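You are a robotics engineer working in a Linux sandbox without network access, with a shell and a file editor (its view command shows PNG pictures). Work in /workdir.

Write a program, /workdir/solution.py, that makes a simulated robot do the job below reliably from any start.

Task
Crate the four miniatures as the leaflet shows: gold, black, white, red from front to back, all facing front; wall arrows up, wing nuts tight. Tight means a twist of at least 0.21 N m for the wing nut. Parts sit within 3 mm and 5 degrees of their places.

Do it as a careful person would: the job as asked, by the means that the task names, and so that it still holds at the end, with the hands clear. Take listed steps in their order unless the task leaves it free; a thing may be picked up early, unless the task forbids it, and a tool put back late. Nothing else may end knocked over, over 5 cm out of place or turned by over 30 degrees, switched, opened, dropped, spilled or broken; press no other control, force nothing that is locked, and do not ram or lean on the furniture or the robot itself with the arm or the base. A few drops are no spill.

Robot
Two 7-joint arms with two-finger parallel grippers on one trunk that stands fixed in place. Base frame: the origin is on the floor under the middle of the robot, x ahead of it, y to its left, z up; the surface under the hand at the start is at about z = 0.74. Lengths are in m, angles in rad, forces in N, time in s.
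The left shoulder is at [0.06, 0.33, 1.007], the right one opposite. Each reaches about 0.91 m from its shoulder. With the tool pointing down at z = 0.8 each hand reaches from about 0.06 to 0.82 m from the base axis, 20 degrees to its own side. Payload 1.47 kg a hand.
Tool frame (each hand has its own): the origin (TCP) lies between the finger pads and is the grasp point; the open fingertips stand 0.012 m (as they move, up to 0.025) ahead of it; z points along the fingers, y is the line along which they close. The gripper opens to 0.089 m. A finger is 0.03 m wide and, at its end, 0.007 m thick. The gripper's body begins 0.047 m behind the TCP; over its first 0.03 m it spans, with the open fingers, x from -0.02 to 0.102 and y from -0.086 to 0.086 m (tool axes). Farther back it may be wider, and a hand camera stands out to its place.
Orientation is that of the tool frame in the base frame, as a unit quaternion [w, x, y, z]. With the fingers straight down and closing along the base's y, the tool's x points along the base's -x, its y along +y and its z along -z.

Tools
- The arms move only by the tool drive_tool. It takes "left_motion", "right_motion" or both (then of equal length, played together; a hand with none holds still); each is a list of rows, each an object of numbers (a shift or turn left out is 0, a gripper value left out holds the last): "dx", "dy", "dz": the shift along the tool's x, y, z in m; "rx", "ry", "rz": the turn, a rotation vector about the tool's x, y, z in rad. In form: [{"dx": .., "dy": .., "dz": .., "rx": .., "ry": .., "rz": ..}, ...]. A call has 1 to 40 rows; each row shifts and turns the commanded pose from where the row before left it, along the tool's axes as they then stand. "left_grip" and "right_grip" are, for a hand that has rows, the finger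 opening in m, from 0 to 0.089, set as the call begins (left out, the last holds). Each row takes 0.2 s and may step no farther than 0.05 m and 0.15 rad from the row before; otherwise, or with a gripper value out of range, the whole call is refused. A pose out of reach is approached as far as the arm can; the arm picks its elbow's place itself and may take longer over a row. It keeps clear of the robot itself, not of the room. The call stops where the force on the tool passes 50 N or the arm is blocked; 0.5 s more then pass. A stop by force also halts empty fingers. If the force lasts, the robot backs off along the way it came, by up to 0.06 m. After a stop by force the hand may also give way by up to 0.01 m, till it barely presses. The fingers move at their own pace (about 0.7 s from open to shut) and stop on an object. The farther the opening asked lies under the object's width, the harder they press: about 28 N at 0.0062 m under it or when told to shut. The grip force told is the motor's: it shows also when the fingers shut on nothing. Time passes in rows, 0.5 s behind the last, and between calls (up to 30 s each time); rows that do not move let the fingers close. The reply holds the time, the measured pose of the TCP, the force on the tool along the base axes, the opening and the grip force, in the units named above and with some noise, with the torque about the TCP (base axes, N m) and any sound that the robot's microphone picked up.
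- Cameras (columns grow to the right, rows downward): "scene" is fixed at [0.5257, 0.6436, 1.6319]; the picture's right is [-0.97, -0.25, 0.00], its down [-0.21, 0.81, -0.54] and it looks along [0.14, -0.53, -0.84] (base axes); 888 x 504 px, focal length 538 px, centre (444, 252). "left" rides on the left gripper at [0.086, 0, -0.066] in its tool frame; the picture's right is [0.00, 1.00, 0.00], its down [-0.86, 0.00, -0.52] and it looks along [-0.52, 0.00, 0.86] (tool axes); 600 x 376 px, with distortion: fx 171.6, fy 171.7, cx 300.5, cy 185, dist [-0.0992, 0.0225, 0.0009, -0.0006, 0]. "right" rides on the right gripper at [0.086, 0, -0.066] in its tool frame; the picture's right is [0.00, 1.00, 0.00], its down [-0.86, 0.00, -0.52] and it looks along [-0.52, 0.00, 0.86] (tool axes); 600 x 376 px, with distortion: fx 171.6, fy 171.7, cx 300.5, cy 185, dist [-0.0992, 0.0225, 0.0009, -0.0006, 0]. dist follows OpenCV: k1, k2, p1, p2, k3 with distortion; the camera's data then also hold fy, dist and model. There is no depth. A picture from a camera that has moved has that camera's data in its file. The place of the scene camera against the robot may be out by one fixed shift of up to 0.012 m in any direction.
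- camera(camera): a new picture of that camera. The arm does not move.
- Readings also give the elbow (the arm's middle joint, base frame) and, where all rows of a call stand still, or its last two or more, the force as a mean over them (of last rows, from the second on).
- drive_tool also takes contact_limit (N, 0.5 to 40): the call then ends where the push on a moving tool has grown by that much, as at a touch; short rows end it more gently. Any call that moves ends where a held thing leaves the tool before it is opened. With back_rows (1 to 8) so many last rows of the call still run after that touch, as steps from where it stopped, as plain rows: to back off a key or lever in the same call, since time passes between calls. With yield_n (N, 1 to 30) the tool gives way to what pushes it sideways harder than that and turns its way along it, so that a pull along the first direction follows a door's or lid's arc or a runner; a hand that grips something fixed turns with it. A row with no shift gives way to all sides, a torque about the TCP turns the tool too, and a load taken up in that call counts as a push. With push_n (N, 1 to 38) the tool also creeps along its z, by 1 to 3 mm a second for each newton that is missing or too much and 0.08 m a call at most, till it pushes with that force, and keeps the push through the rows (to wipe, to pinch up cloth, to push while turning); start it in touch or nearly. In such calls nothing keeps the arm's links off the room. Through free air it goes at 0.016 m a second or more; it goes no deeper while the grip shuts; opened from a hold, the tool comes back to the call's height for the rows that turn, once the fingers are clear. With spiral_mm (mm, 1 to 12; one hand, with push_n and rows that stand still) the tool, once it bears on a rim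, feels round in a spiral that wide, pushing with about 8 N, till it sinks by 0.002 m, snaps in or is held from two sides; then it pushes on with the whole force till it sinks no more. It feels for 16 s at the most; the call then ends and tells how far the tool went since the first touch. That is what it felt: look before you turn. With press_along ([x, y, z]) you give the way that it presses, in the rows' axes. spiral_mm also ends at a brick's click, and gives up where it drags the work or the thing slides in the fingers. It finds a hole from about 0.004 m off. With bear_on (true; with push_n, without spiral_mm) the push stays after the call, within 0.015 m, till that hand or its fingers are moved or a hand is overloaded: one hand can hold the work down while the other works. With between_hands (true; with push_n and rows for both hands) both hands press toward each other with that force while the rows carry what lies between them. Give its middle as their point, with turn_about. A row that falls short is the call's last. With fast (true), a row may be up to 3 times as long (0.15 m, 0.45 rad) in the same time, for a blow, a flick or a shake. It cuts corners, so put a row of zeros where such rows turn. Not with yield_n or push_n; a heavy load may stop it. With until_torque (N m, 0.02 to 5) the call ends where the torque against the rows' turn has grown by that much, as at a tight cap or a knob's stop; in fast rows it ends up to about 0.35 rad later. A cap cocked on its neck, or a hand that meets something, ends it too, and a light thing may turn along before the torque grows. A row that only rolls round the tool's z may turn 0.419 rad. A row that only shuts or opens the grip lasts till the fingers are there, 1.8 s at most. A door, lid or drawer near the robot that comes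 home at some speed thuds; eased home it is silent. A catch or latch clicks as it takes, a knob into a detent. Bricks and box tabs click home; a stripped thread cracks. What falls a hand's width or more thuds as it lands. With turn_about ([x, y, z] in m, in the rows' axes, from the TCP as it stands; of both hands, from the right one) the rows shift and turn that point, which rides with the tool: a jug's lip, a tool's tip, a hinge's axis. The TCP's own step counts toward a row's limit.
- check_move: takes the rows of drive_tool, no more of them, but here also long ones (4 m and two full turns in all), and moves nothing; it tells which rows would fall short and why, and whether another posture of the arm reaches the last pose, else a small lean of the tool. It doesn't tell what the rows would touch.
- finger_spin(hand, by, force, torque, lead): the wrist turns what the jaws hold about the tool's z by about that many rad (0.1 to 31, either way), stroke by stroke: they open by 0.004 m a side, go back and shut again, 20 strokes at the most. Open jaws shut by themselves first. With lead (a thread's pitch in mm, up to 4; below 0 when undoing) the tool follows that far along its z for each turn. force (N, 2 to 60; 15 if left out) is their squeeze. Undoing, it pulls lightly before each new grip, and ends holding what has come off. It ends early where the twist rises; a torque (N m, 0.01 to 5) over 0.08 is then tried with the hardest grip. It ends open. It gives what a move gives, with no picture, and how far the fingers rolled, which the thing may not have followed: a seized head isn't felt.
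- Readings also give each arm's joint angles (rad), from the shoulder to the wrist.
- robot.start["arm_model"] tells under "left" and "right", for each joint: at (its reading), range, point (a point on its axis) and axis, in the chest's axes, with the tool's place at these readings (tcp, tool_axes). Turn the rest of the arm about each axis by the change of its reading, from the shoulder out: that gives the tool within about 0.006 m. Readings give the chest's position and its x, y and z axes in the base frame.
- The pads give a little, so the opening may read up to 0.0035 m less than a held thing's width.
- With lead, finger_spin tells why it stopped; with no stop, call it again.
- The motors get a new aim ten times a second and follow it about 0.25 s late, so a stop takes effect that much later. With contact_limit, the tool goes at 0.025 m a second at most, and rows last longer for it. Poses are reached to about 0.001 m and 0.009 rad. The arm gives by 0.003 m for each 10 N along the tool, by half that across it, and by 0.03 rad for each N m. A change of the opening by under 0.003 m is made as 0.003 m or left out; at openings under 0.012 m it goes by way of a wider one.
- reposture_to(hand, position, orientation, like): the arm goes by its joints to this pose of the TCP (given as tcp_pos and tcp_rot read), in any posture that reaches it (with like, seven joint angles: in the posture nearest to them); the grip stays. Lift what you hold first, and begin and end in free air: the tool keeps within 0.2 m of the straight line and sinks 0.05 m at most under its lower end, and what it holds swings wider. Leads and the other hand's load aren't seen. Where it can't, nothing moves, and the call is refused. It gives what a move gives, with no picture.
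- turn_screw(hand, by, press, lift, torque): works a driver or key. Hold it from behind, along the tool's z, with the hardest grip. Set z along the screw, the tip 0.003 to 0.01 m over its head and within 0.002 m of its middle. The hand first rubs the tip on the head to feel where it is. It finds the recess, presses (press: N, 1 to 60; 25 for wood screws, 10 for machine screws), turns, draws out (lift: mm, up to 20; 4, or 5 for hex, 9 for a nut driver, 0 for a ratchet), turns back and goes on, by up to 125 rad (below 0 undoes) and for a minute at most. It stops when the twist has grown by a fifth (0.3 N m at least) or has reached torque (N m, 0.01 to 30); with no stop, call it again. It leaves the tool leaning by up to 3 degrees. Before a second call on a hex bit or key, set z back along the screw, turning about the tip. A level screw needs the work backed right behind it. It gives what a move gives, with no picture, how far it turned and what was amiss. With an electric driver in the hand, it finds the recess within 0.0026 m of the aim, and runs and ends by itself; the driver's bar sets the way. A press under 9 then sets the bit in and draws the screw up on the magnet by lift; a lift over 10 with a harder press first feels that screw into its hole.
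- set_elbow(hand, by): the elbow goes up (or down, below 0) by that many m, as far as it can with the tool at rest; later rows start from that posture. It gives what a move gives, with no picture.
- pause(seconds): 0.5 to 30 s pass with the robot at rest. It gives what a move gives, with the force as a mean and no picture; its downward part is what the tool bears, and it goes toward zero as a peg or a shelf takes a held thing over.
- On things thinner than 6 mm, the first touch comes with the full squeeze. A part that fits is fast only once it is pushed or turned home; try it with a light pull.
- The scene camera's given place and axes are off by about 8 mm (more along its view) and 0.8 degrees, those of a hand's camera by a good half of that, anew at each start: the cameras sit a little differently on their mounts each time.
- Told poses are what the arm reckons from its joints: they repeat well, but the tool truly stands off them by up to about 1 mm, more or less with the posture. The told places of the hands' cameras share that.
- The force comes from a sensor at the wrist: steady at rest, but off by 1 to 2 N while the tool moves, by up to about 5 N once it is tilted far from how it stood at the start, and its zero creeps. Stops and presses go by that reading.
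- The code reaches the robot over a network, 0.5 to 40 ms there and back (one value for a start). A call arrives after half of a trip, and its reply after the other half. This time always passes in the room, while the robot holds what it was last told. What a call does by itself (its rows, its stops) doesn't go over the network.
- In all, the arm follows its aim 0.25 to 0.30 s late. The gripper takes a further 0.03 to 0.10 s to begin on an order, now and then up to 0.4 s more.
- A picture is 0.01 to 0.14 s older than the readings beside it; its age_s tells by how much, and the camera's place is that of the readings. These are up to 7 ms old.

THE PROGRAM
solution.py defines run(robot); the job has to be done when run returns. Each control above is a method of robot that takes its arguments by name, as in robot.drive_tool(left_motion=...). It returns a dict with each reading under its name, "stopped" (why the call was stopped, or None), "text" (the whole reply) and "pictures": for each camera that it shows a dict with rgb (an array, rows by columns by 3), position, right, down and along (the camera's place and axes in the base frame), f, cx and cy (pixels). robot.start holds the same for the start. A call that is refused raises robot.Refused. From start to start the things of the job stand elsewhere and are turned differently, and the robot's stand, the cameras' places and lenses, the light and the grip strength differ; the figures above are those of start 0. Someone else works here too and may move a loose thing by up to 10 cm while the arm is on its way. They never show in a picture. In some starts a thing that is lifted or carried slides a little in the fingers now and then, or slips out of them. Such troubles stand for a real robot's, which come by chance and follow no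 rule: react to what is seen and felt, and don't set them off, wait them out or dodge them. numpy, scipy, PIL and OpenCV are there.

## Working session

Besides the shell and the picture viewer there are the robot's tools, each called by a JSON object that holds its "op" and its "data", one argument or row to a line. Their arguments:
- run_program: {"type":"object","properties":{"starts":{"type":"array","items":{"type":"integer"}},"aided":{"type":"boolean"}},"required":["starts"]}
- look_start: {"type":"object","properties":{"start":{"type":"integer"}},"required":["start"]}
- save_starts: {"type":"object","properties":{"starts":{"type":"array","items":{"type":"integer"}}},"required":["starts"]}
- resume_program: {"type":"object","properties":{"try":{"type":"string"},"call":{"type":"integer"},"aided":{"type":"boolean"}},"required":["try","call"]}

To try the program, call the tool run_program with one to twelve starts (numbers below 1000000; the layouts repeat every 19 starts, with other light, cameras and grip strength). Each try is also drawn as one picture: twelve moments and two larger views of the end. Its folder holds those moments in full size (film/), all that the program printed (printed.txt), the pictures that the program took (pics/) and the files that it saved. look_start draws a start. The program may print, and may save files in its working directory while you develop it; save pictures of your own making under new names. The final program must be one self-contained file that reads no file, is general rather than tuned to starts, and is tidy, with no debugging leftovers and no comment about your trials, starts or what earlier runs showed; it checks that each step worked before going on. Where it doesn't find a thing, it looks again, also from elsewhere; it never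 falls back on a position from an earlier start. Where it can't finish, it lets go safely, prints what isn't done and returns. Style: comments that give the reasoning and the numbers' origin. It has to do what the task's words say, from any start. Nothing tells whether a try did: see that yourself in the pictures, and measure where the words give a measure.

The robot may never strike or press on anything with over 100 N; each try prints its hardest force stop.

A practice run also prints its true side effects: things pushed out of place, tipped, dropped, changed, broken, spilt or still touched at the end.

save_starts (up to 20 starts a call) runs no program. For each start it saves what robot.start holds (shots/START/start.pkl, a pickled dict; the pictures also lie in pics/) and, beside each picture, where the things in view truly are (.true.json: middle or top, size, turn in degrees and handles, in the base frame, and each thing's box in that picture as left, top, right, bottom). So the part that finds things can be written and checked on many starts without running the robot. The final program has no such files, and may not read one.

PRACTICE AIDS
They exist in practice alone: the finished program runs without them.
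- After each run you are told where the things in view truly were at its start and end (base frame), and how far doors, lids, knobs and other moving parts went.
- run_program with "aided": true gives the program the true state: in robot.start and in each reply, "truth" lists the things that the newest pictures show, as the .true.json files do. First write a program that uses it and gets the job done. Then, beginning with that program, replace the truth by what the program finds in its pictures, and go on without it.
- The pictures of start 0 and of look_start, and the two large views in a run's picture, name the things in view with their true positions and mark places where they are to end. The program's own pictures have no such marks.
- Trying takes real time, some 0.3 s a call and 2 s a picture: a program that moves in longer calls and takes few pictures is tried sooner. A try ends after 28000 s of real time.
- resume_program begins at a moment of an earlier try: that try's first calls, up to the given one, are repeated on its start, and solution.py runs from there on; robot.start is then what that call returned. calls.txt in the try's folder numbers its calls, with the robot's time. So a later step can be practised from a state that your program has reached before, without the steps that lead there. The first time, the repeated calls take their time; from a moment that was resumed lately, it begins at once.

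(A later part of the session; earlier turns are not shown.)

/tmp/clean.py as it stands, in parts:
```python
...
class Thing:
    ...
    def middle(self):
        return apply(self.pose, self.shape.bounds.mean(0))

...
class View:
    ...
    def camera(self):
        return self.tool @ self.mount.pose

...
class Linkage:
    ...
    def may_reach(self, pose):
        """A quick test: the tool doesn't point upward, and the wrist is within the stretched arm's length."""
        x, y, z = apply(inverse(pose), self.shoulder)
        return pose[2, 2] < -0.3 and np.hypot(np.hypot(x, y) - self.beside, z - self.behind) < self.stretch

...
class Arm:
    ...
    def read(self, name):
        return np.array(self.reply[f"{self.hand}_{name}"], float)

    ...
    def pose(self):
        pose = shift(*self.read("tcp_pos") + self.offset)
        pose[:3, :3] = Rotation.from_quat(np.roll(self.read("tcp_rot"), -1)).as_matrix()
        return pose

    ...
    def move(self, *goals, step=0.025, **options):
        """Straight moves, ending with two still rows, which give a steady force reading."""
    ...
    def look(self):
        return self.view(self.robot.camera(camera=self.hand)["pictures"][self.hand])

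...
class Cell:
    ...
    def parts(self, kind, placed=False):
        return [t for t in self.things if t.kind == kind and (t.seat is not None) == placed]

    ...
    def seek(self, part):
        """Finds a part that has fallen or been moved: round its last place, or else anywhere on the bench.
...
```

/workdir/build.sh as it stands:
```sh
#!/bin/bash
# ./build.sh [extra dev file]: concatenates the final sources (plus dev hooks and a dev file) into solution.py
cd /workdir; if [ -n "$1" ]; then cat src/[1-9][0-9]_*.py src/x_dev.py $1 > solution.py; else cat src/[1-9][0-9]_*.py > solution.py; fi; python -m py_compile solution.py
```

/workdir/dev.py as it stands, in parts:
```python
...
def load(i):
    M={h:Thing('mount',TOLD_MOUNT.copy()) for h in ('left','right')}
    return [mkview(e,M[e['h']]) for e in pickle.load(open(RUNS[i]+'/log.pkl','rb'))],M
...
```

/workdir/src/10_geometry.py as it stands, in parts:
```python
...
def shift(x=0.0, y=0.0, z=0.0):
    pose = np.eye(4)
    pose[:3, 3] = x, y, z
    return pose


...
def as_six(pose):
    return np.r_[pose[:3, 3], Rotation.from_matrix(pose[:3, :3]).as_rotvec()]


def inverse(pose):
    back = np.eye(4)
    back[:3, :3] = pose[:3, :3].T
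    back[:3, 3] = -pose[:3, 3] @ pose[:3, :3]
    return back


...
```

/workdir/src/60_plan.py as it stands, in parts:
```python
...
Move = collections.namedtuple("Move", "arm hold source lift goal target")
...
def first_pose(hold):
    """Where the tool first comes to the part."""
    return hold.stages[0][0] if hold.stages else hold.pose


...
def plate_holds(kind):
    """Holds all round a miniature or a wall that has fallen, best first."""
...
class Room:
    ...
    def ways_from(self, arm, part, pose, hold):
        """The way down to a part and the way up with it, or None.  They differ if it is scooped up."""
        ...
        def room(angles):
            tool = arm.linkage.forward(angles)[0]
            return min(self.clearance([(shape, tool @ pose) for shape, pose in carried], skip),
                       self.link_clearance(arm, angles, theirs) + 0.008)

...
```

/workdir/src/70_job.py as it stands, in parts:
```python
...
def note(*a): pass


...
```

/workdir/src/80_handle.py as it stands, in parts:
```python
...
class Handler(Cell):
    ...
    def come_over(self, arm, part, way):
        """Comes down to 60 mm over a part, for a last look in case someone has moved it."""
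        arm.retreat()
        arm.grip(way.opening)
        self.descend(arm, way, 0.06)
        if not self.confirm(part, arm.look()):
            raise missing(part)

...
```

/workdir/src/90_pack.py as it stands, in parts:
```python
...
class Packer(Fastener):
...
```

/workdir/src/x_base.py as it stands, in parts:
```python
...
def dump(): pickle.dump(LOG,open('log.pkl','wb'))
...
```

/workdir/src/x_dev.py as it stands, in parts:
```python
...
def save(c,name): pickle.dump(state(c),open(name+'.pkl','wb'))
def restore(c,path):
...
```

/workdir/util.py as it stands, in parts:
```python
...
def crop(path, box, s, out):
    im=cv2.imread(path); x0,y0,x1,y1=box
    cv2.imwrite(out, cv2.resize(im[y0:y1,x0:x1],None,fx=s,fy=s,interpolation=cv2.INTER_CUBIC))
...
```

View /tmp/m.png

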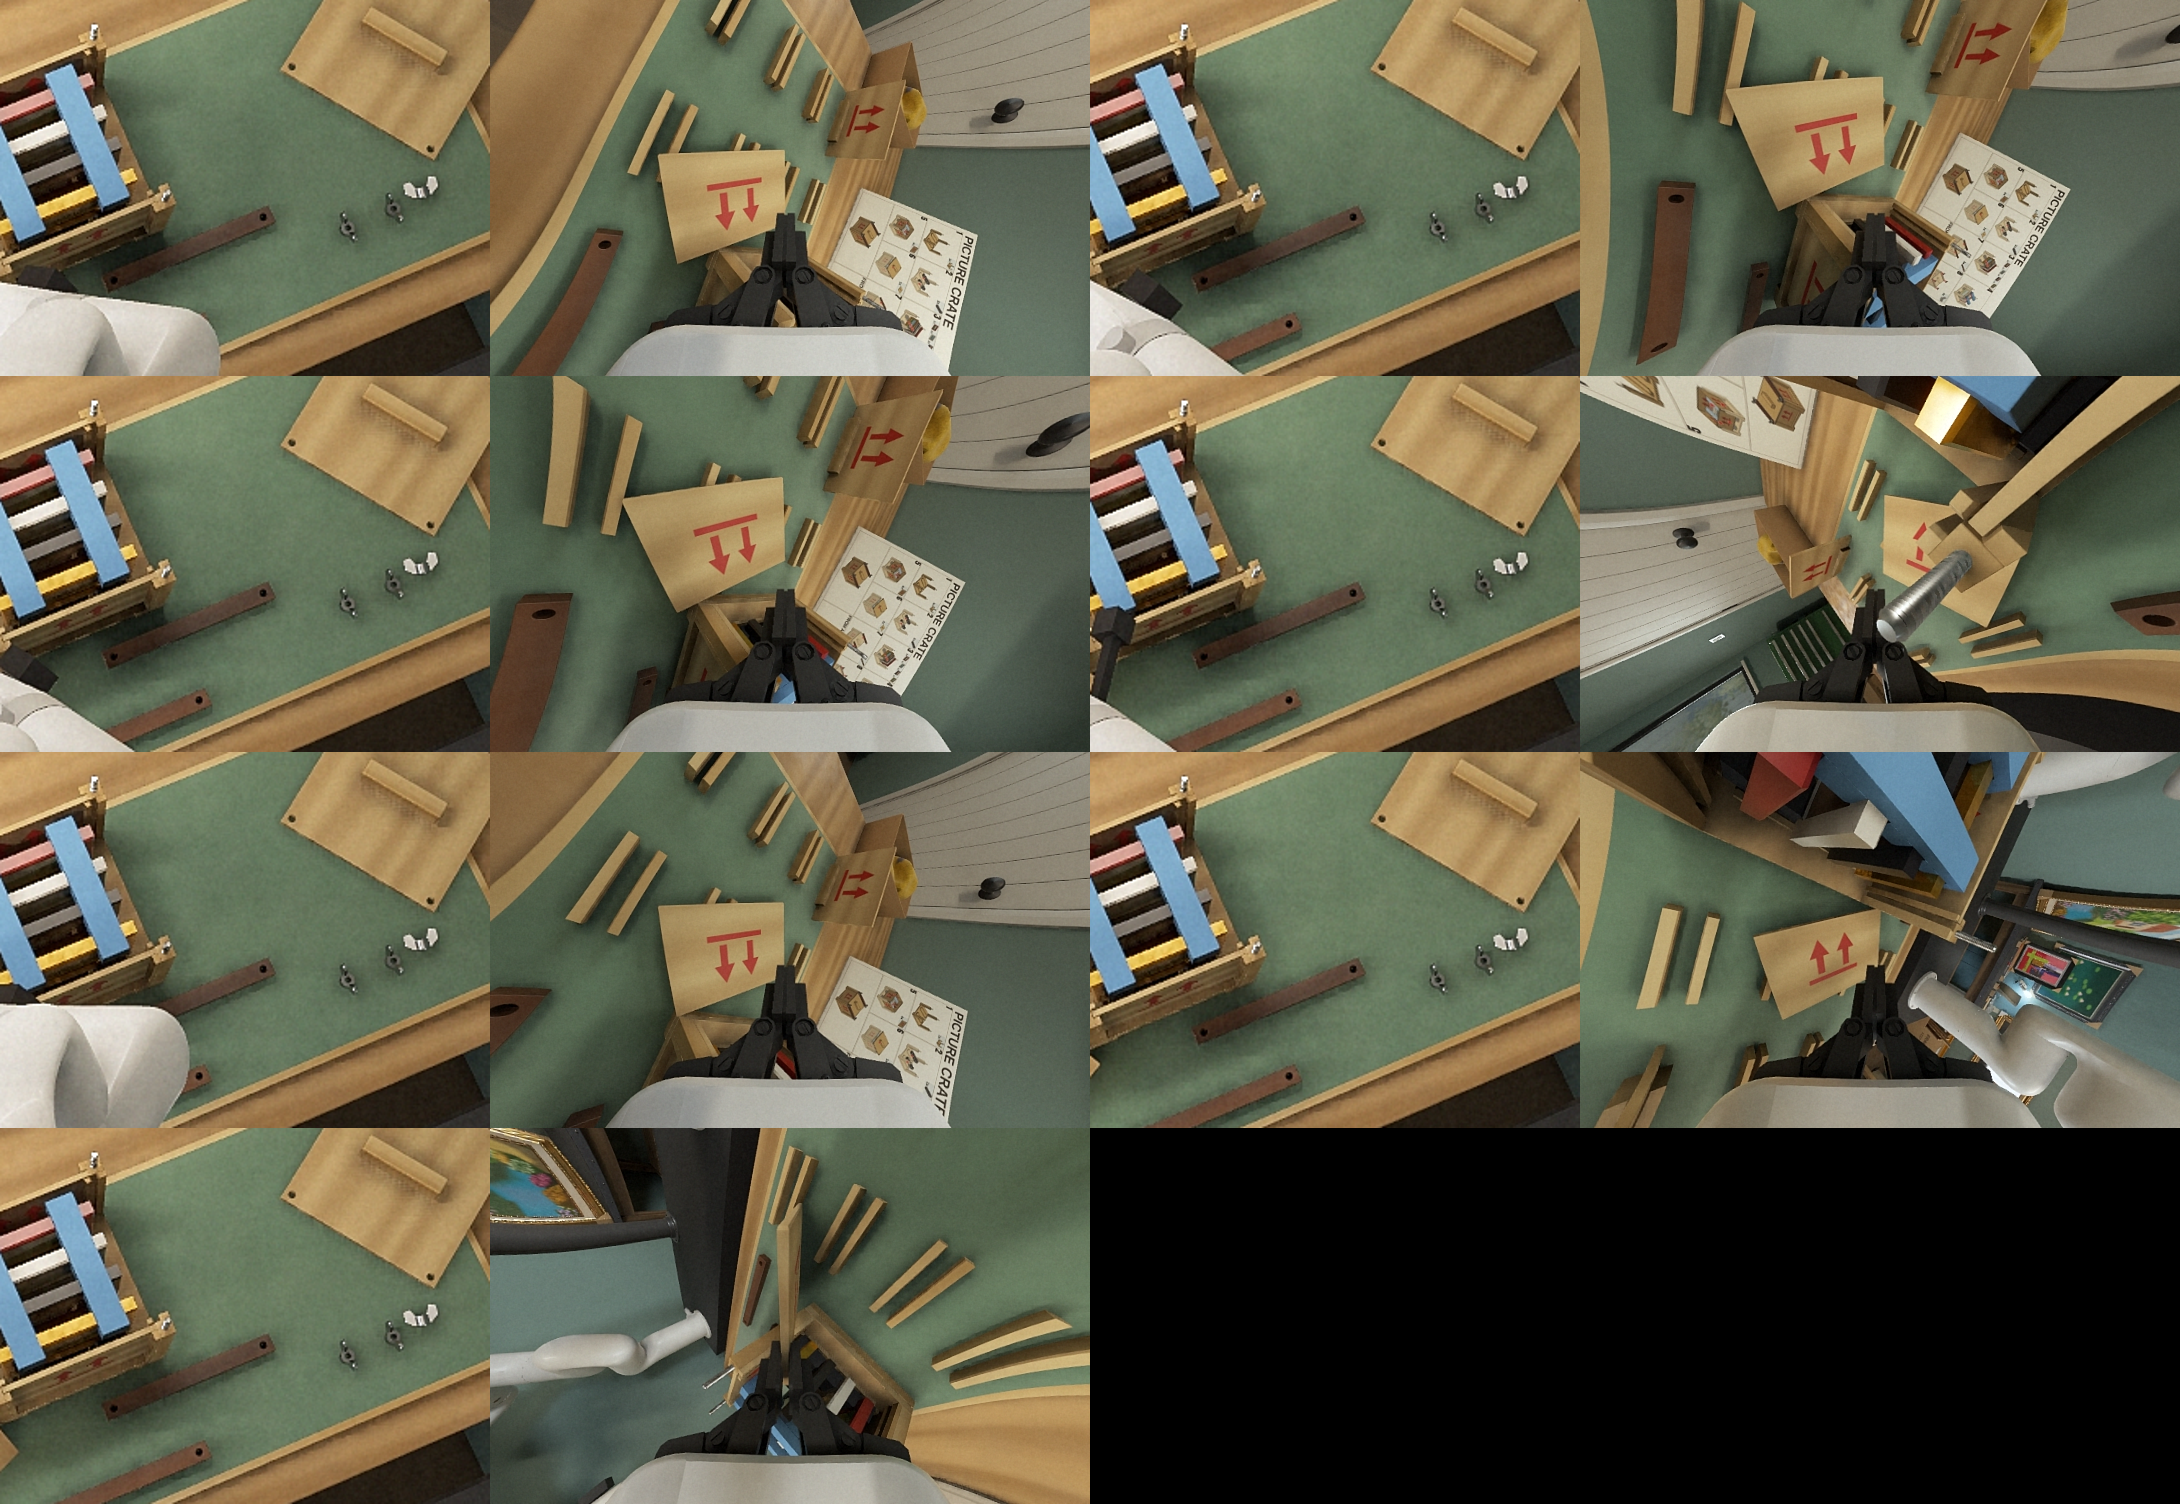

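```bash
cd /workdir && cat > src/x31.py <<'E'

def run(robot):
    global INSIDE
    for n in ('left','right','scene'): robot.start['pictures'][n]=robot.camera(camera=n)['pictures'][n]
    c=Packer(robot); note('CELL',c); restore(c,'/workdir/runs/049_start157/step9.pkl')
    for a in c.arms: a.offset=np.zeros(3); a.aim=a.pose; a.parked=False
    w=min(c.parts('wall'),key=lambda t:t.middle[0]); w.pose=pickle.load(open('/tmp/wpose.pkl','rb')); w.stray=True
    arm=c.left
    for k,(ins,lo,hi) in enumerate([(0,6,9)]):
      try:
        INSIDE=ins; plate_holds.cache_clear(); c.seek(w)
        for h in [h for h in plate_holds('wall') if lo<=h.cost<hi]:
            ways=arm.linkage.may_reach(w.pose@first_pose(h)) and c.room.ways_from(arm,w,w.pose,h)
            if ways: break
        else: note('TRIAL',k,'no hold'); continue
        m=Move(arm,h,*ways,None,None); w.move=m; p0=w.middle
        c.come_over(arm,w,m.source)
        tool=w.pose@first_pose(h); back=m.source.back
        for d in (.03,.018,.012,.006,0):
            arm.move(shift(*d*back)@tool,step=.003,contact_limit=6); arm.look(); note('TRIAL at',d,arm.read('contact_force'))
        p=w.pose@h.stages[1][0]
        arm.move(p,step=.003); arm.look()
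        for (a,_),(b,_) in zip(h.stages[1:5],h.stages[2:6]):
            for s in (.5,1):
                arm.move(w.pose@a@from_six(as_six(inverse(a)@b)*s) if 'from_six' in globals() else w.pose@b,step=.003,contact_limit=12); arm.look(); note('TRIAL st',arm.read('contact_force'))
        pickle.dump((w.pose,h._asdict()),open('hold.pkl','wb'))
      except Exception: note(traceback.format_exc())
E
grep -n "^def " src/10_geometry.py | head -30
```

```text
30:def shift(x=0.0, y=0.0, z=0.0):
36:def turn(x=0.0, y=0.0, z=0.0):
43:def nudge(six):
48:def as_six(pose):
52:def inverse(pose):
59:def apply(pose, points):
63:def flat(x, y, z, yaw):
67:def yaw_of(pose):
71:def wrap(angle):
75:def gap(a, b):
81:def unit(vectors):
```

```bash
cd /workdir && sed -i "s/w.pose@a@from_six(as_six(inverse(a)@b)\*s) if 'from_six' in globals() else w.pose@b/w.pose@a@nudge(as_six(inverse(a)@b)*s)/" src/x31.py && sed -n 43,50p src/10_geometry.py && ./build.sh src/x31.py
```

```text
def nudge(six):
    """Three shifts and a rotation vector as a pose."""
    return shift(*six[:3]) @ turn(*six[3:])


def as_six(pose):
    return np.r_[pose[:3, 3], Rotation.from_matrix(pose[:3, :3]).as_rotvec()]
```

{"op": "resume_program", "data": {
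  "try": "049_start157",
  "call": 509
}}

```text
start 157: the program ran to its end; ended at 1133 s after 47 calls; force stops 0; side effects: none; picture: runs/052_start157/film.png
truly, at the start (base frame, m): gold framed miniature middle [0.467, 0.27, 0.794], turned -90.0 degrees; crate wall middle [0.547, 0.435, 0.805], turned -90.0 degrees; black framed miniature middle [0.307, 0.27, 0.794], turned -90.0 degrees; crate wall middle [0.467, 0.435, 0.805], turned -90.0 degrees; white framed miniature middle [0.547, 0.27, 0.794], turned -90.0 degrees; crate wall middle [0.387, 0.435, 0.805], turned -90.0 degrees; red framed miniature middle [0.387, 0.27, 0.794], turned -90.0 degrees; crate wall middle [0.307, 0.435, 0.805], turned -90.0 degrees; black foam comb middle [0.356, 0.002, 0.762], turned 11.0 degrees; blue foam comb middle [0.507, -0.05, 0.761], turned -90.0 degrees; lid batten middle [0.344, 0.193, 0.755], turned -2.0 degrees; black foam comb middle [0.245, -0.308, 0.759], turned 165.0 degrees; blue foam comb middle [0.583, -0.114, 0.761], turned -113.0 degrees; lid batten middle [0.297, 0.085, 0.755], turned 0.0 degrees; crate lid middle [0.48, -0.302, 0.763], turned 125.0 degrees; wing nut middle [0.327, -0.17, 0.758], turned 0.0 degrees
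truly, at the end (base frame, m): gold framed miniature middle [0.438, 0.085, 0.826], turned -90.0 degrees; crate wall middle [0.547, 0.435, 0.805], turned -90.0 degrees; black framed miniature middle [0.47, 0.085, 0.826], turned -90.0 degrees; crate wall middle [0.399, 0.238, 0.765], turned 27.0 degrees; white framed miniature middle [0.502, 0.086, 0.826], turned -90.0 degrees; crate wall middle [0.561, 0.084, 0.827], turned -90.0 degrees; red framed miniature middle [0.534, 0.085, 0.826], turned -90.0 degrees; crate wall middle [0.408, 0.085, 0.827], turned -90.0 degrees; black foam comb middle [0.486, 0.125, 0.784], turned -90.0 degrees; blue foam comb middle [0.485, 0.045, 0.869], turned -90.0 degrees; lid batten middle [0.369, -0.016, 0.755], turned 0.0 degrees; black foam comb middle [0.486, 0.045, 0.784], turned 90.0 degrees; blue foam comb middle [0.486, 0.126, 0.869], turned -89.0 degrees; lid batten middle [0.297, 0.085, 0.755], turned 0.0 degrees; crate lid middle [0.48, -0.302, 0.763], turned 125.0 degrees; wing nut middle [0.327, -0.17, 0.758], turned 0.0 degrees
```

```bash
cd /workdir && grep -E "TRIAL|Error" runs/052_start157/log.txt; python - <<'E'
from PIL import Image
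import glob
fs=sorted(glob.glob('runs/052_start157/pics/*_left.png'))[-14:]
W=Image.new('RGB',(480*4,400*4))
for i,f in enumerate(fs):
    W.paste(Image.open(f).crop((180,100,420,300)).resize((480,400),Image.LANCZOS),((i%4)*480,(i//4)*400))
W.save('/tmp/m.png')
E
```

```text
1108.7 cpu 15.3 TRIAL at 0.03 [-0.7 -1.3  0.9]
1110.7 cpu 15.4 TRIAL at 0.018 [-0.6 -1.4  0.9]
1112.1 cpu 15.4 TRIAL at 0.012 [-0.5 -1.3  1.4]
1113.7 cpu 15.4 TRIAL at 0.006 [-1.  -1.   0.9]
1115.3 cpu 15.4 TRIAL at 0 [-0.6 -1.3  0.8]
1118.5 cpu 15.4 TRIAL st [-0.8 -1.7  0.4]
1120.5 cpu 15.5 TRIAL st [-0.2 -0.9  1. ]
1122.5 cpu 15.5 TRIAL st [-0.6 -0.9  0.5]
1124.5 cpu 15.5 TRIAL st [-0.8 -0.9  1.4]
1126.5 cpu 15.5 TRIAL st [-0.5 -1.   0.7]
1128.5 cpu 15.5 TRIAL st [-0.6 -1.1  1.2]
1130.5 cpu 15.5 TRIAL st [-0.6 -1.1  1.3]
1132.5 cpu 15.6 TRIAL st [-0.1 -0.9  0.9]
```

View /tmp/m.png

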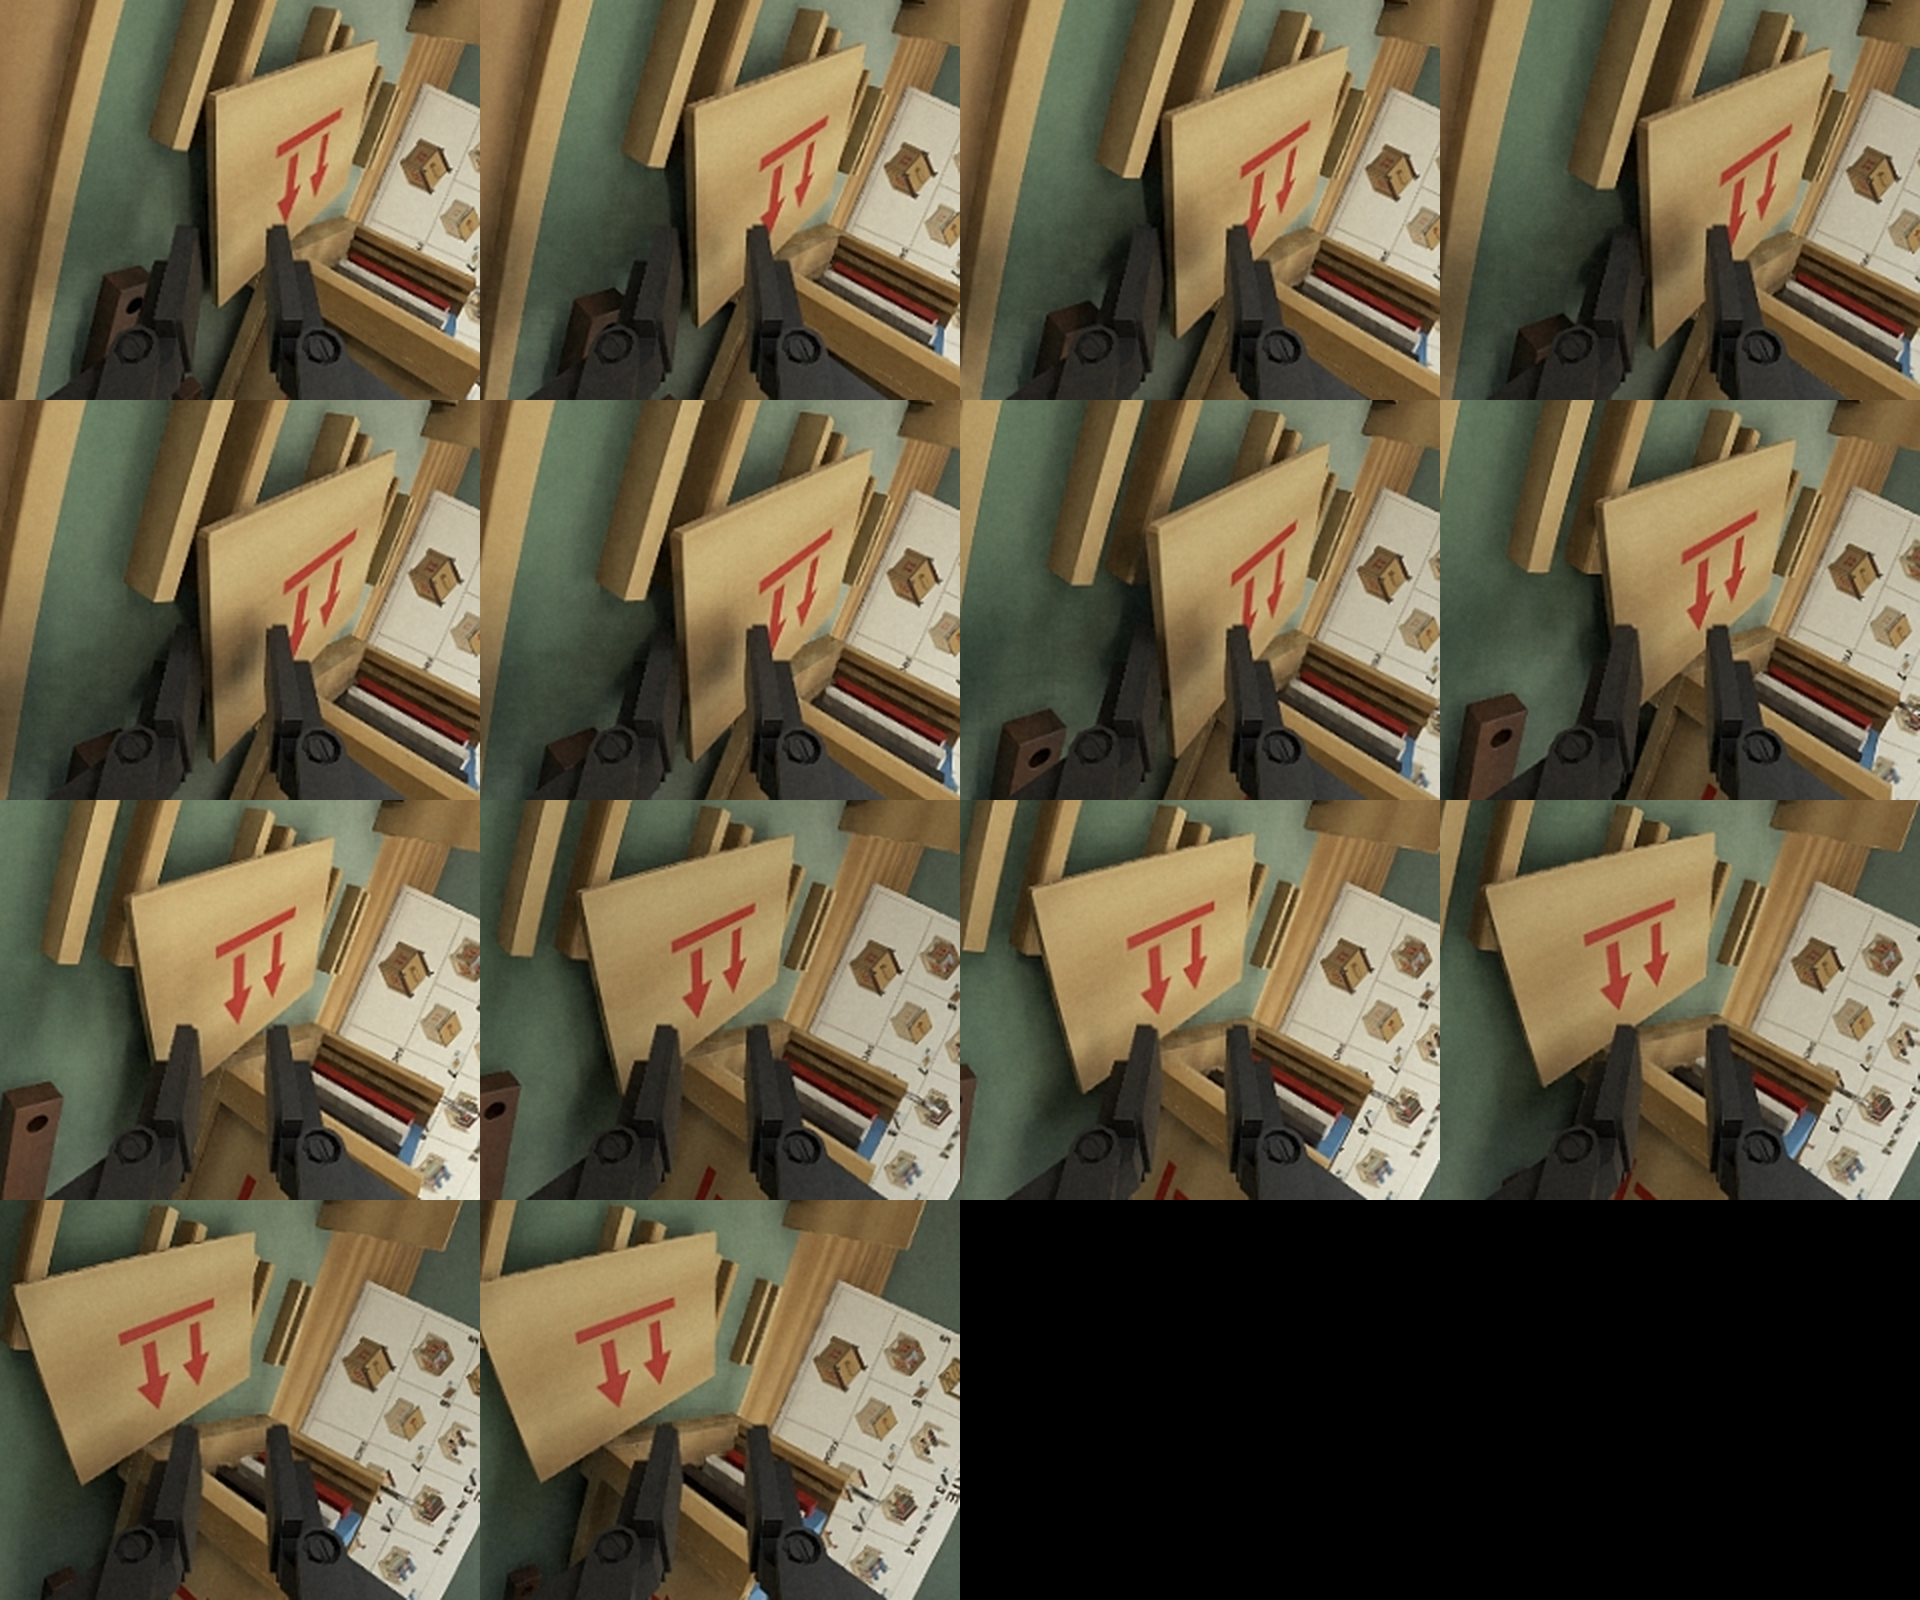

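```bash
cd /workdir && python - <<'E'
import glob,re
for f in sorted(glob.glob('runs/*/log.txt')):
    L=open(f).read().splitlines()
    for i,l in enumerate(L):
        if ' RACK ' in l and 'NO RACK' not in l and 'stages 0' not in l:
            sh=next((x for x in L[i+1:i+40] if 'shut' in x),'')
            print(f[5:18],l.split('RACK')[1][:95],'|',sh.split('shut')[-1][:8])
E
grep -n "wall" src/20_*.py src/30_*.py | head -20
```

```text
025_start62/l  miniature red (1, 3) left cost 7.8 stages 6 tool z [-0.06 -0.48 -0.87] to [307.16 314.11 814.7 | 
025_start62/l  miniature red (1, 3) left cost 7.8 stages 6 tool z [-0.1  -0.49 -0.87] to [307.16 314.11 814.7 |  13.2 [-
025_start62/l  miniature red (1, 3) left cost 9.9 stages 6 tool z [ 0.38 -0.43 -0.82] to [307.03 224.11 814.7 |  0.0 [ 0
025_start62/l  miniature red (2,) left cost 9.1 stages 6 tool z [ 0.72  0.19 -0.67] to [307.04 269.11 838.79] |  0.0 [ 0
025_start62/l  miniature red (1, 3) left cost 9.1 stages 6 tool z [ 0.55  0.17 -0.82] to [307.13 224.11 814.7 |  13.2 [-
026_start62/l  miniature red (1, 3) left cost 8.6 stages 11 tool z [-0.06 -0.48 -0.87] to [307.16 314.11 814. |  0.0 [-0
026_start62/l  miniature red (1, 3) left cost 10.7 stages 10 tool z [-0.1  -0.49 -0.86] to [307.16 314.11 814 |  0.0 [ 0
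026_start62/l  miniature red (1, 3) left cost 10.2 stages 10 tool z [-0.1  -0.49 -0.87] to [307.16 314.11 814 |  0.0 [-0
027_start62/l  miniature red (2,) left cost 10.6 stages 9 tool z [ 0.68  0.2  -0.7 ] to [307.04 269.11 838.79 |  0.0 [ 0
034_start93/l  wall None (0,) left cost 4.5 stages 9 tool z [ 0.83  0.14 -0.53] to [405.78 385.68 748.51] |  5.2 [-1
049_start157/  wall None (0,) left cost 9.6 stages 9 tool z [ 0.42  0.58 -0.7 ] to [306.17 434.9  748.63] |  0.0 [-0
049_start157/  wall None (0,) left cost 9.6 stages 9 tool z [ 0.42  0.58 -0.7 ] to [306.17 434.9  748.63] |  0.0 [ 0
049_start157/  wall None (0,) left cost 9.6 stages 9 tool z [ 0.42  0.6  -0.68] to [306.17 434.9  748.63] |  0.0 [ 0
049_start157/  wall None (0,) left cost 9.6 stages 9 tool z [ 0.4   0.61 -0.69] to [306.17 434.9  748.63] |  0.0 [-0
049_start157/  wall None (0,) left cost 10.1 stages 9 tool z [ 0.39  0.61 -0.69] to [306.17 434.9  748.63] |  0.0 [-0
src/20_shapes.py:180:RACK_DEPTH = {"miniature": 13.0, "wall": 19.0}
src/20_shapes.py:188:                   box((x + 3 * side, x + 11 * side), (WALL_RACK_Y - 45, WALL_RACK_Y + 45), (0, RACK_DEPTH["wall"]))]
src/20_shapes.py:200:    "wall": Shape([box((-73, 73), (-2.5, 2.5), (0, 112))]),
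```

```bash
cd /workdir && grep -n -A32 "^def gripper_shape" src/*.py | cut -d- -f3- | head -60; grep -n -A8 "^def tip_reach" src/*.py | cut -d- -f3-; sed -n 176,196p src/20_shapes.py; cat t65.py
```

```text
src/20_shapes.py:234:def gripper_shape(opening, camera=True):
    """The gripper in the tool's frame; only the pads' edges are sharp enough to fit."""
    opening = round(max(opening, 0.0) * 4000) / 4000
    return gripper_at(opening / 2 / MM, tip_reach(opening) / MM, camera)
src/20_shapes.py:207:def tip_reach(opening):
    """How far the fingertips stand ahead of the TCP: they swing on 55 mm links,
    which gives the stated 12 mm when open and 25 mm when nearly shut."""
    return np.sqrt(0.055 ** 2 - (opening / 2 - 0.009) ** 2) - 0.030


@functools.lru_cache(maxsize=None)
def gripper_at(half, tip, camera):
    solids = [Solid([(x * sx, y * sy, z) for sx, sy in CORNERS

# The board's frame lies in the middle of its green mat; the racks are pairs of cleats on it.
MAT, BOARD_RIM, BOARD_THICK = (156.7, 422.0), 8.0, 9.0
RACK_X, FRAME_RACK_Y, WALL_RACK_Y = (-120.0, -40.0, 40.0, 120.0), 185.0, 350.0
RACK_DEPTH = {"miniature": 13.0, "wall": 19.0}


def board_shape():
    x1, y1 = np.add(MAT, BOARD_RIM)
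    solids = [box((-x1, x1), (-y1, y1), (-BOARD_THICK, 0), drawn=False)]
    for x, side in itertools.product(RACK_X, SIDES):
        solids += [box((x + 7 * side, x + 15 * side), (FRAME_RACK_Y - 40, FRAME_RACK_Y + 40), (0, RACK_DEPTH["miniature"])),
                   box((x + 3 * side, x + 11 * side), (WALL_RACK_Y - 45, WALL_RACK_Y + 45), (0, RACK_DEPTH["wall"]))]
    mat = [(MAT[0] * sx, MAT[1] * sy, 0) for sx, sy in ((-1, -1), (1, -1), (1, 1), (-1, 1))]
    return Shape(solids, [e for k in range(4) for e in line(mat[k - 1], mat[k], (0, 0, 1))], spacing=5.0)


# Each part's frame: origin under its middle, x along its length, y across the grip, z up.
SHAPES = {
    "board": board_shape(),
    "crate": crate_shape(),
from t15 import *
c=cell(157,'runs/049_start157/step9.pkl')
W=c.parts('wall'); w=min(W,key=lambda t:t.middle[0]); print([t.middle for t in W], c.board.pose[:3,3])
e=pickle.load(open('runs/049_start157/end.pkl','rb')); P=[t for t in e['things'] if t['kind']=='wall' and t['stray']][0]['pose']
w.pose=P; w.pose=shift(*(np.array([.38893,.23222,.76608])-w.middle))@turn(z=0)@P; w.stray=True
print(w.middle,w.pose[:3,:3])
pickle.dump(w.pose,open('/tmp/wpose.pkl','wb'))
H=plate_holds('wall'); seen=collections.Counter(); t0=time.time()
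for h in H:
    for a in c.arms:
        tool=w.pose@(h.stages[0][0] if h.stages else h.pose)
        if a.linkage.may_reach(tool) and c.room.ways_from(a,w,w.pose,h):
            goals=[rack@turn(z=yaw)@standing('wall',q) for q in range(4) for rack in rack_places('wall',c.board) for yaw in (0,np.pi)]
            ok=[k//8 for k,g in enumerate(goals) if c.open_above(w,g,c.others(c.board)) and a.linkage.may_reach(g@h.pose) and c.room.way_to(a,w,g,h)]
            print('%.1f'%h.cost,a.hand,len(h.stages),tool[:3,2],tool[:3,3]*1e3,sorted(set(ok)))
print(time.time()-t0)
```

View /workdir/runs/052_start157/film.png

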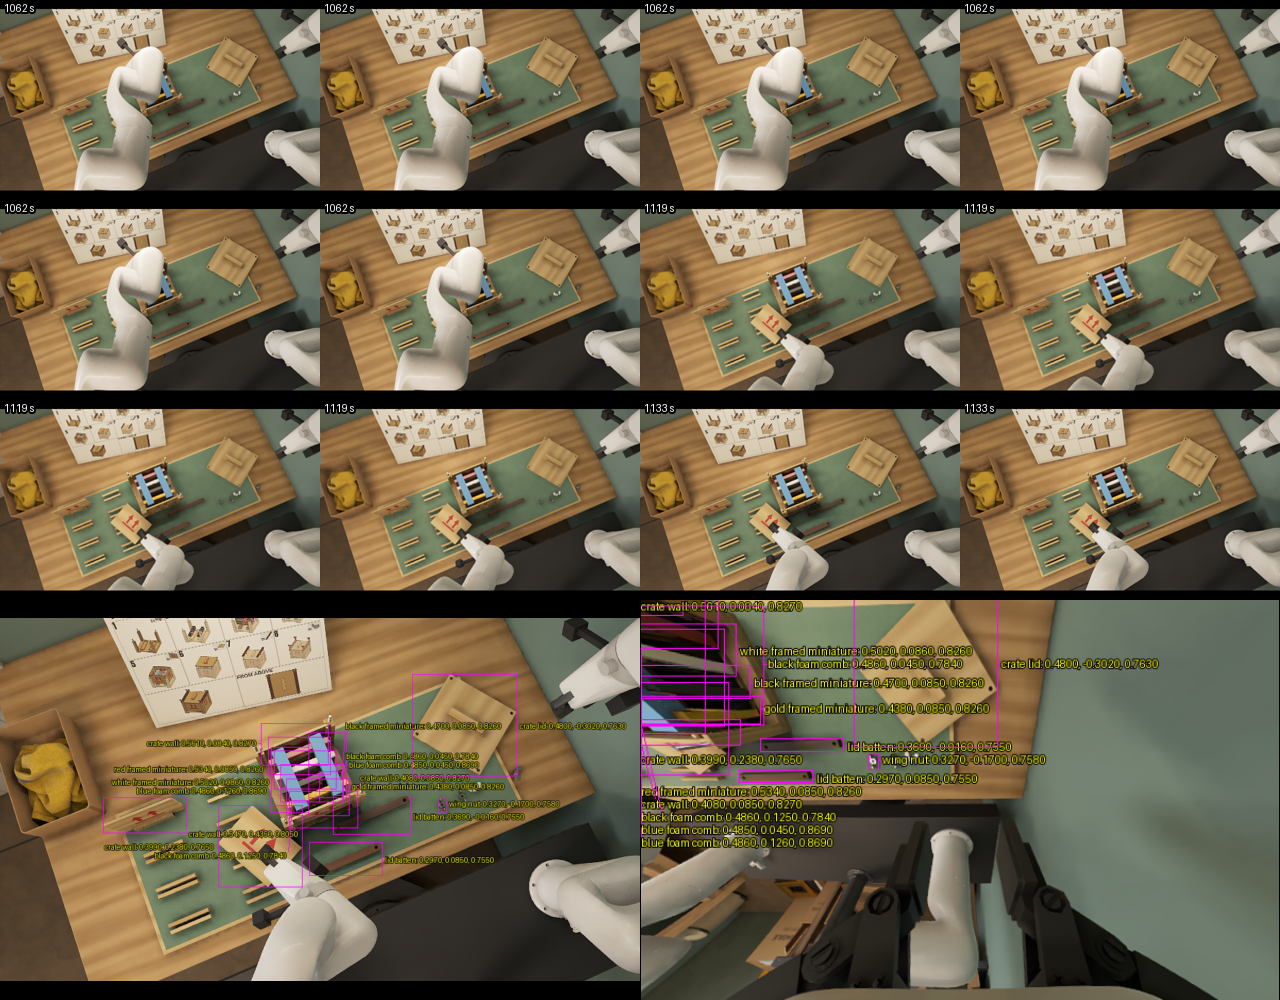

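```bash
cd /workdir && sed -n 212,233p src/20_shapes.py; sed -n 172,214p src/60_plan.py
```

```text
@functools.lru_cache(maxsize=None)
def gripper_at(half, tip, camera):
    solids = [Solid([(x * sx, y * sy, z) for sx, sy in CORNERS
                     for x, y, z in ((24, 52, -45), (40, 52, -160))], drawn=False)]
    if camera:      # with its stalk, and the block on the other side
        solids += [slab(((75, -72), (96, -60), (108, -81), (87, -94)), (-13, 13), drawn=False),
                   slab(((30, -125), (30, -108), (75, -76), (80, -88)), (-5, 5), drawn=False),
                   box((-56, -25), (-22, 22), (-120, -78), drawn=False)]
    for side in SIDES:
        def out(*ys):
            return [side * (half + y) for y in ys]

        knuckle = (list(itertools.product((-16, 16), out(1, 16), (tip - 38, tip - 58)))
                   + list(itertools.product((-10, 10), out(np.clip(88 - half, 42, 51)), (tip - 64, tip - 84)))
                   + list(itertools.product((-16, 16), (side * 15, side * 35), (-50,))))
        solids += [box((-15, 15), out(0, 7), (tip - 38, tip)),
                   box((-12, 12), out(7, 13), (tip - 38, tip - 12), drawn=False),
                   Solid(knuckle, drawn=False)]
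    return Shape(solids, spacing=2.0)


    def way(self, arm, part, tool, carried, openings, slide_in):
        """The way by which a hand comes to this pose, with the first of the openings that fits, or None.
        carried is the part's pose on the tool on the way back, if it is to come along.  The hand comes
        straight down, or slides in along itself for the last 40 mm."""
        angles = self.posture(arm, tool)
        if angles is None:
            return None
        back = -tool[:3, 2] if slide_in else np.array([0, 0, 1.0])
        for cost, opening in enumerate(openings):
            gripper = gripper_shape(opening)
            if all(self.clearance([(gripper, shift(*z * back) @ tool)], [part], 0.003) > self.CLOSE for z in (0, 0.015)):
                break
        else:
            return None
        # Better an arm on its own side, with the wrist's roll far from its stops, and a pose that hasn't failed.
        cost = 0.4 * cost + 15 * max(-tool[1, 3] * arm.side - 0.12, 0) + 0.3 * max(abs(angles[6]) - 2.4, 0)
        cost += 3 * self.failures_at(tool)
        if part.kind == "nut" and tool[2, 3] > 0.85:        # on its stud, it will be turned clockwise
            cost += max(-arm.linkage.wrist_up * angles[6], 0)
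        poses, free, inward = [tool], None, unit((arm.linkage.shoulder - tool[:3, 3]) * (1, 1, 0))
        while len(poses) < 20:
            # Straight up while that is in reach; then, once the part is free, up and toward the shoulder.
            up = 0.02 * (back if len(poses) < 3 else np.array([0, 0, 1.0]))
            for aside, step in enumerate([up, 0.02 * inward + (0, 0, 0.01)][:1 + (up[2] == 0.02)]):
                tool = shift(*step) @ poses[-1]
                movers = [(gripper, tool)] + ([] if carried is None else [(part.shape, tool @ carried)])
                higher = self.posture(arm, tool, angles)
                if higher is not None and self.clearance(movers[:1 + aside], [part], 0.005) > (0.004 if aside else self.CLOSE):
                    cost += 0.15 * aside
                    break
            else:
                return free
            poses, angles = poses + [tool], higher
            if tool[2, 3] - poses[0][2, 3] > 0.075 and self.clearance(movers, [part]) >= self.ROOMY:
                free = Way(poses, angles, opening, cost, back)
                low = np.vstack([apply(at, shape.corners) for shape, at in movers]).min(0)
                if not self.near(np.r_[tool[:2, 3] - 0.13, low[2] - self.ROOMY], tool[:3, 3] + 0.13, [part] + self.fixtures):
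                    break
        return free

    def way_to(self, arm, part, pose, hold):
        """The way by which an arm lifts a part from this pose (or brings it there), or None."""
        # Under 12 mm the fingers would go by way of a wider opening.
```

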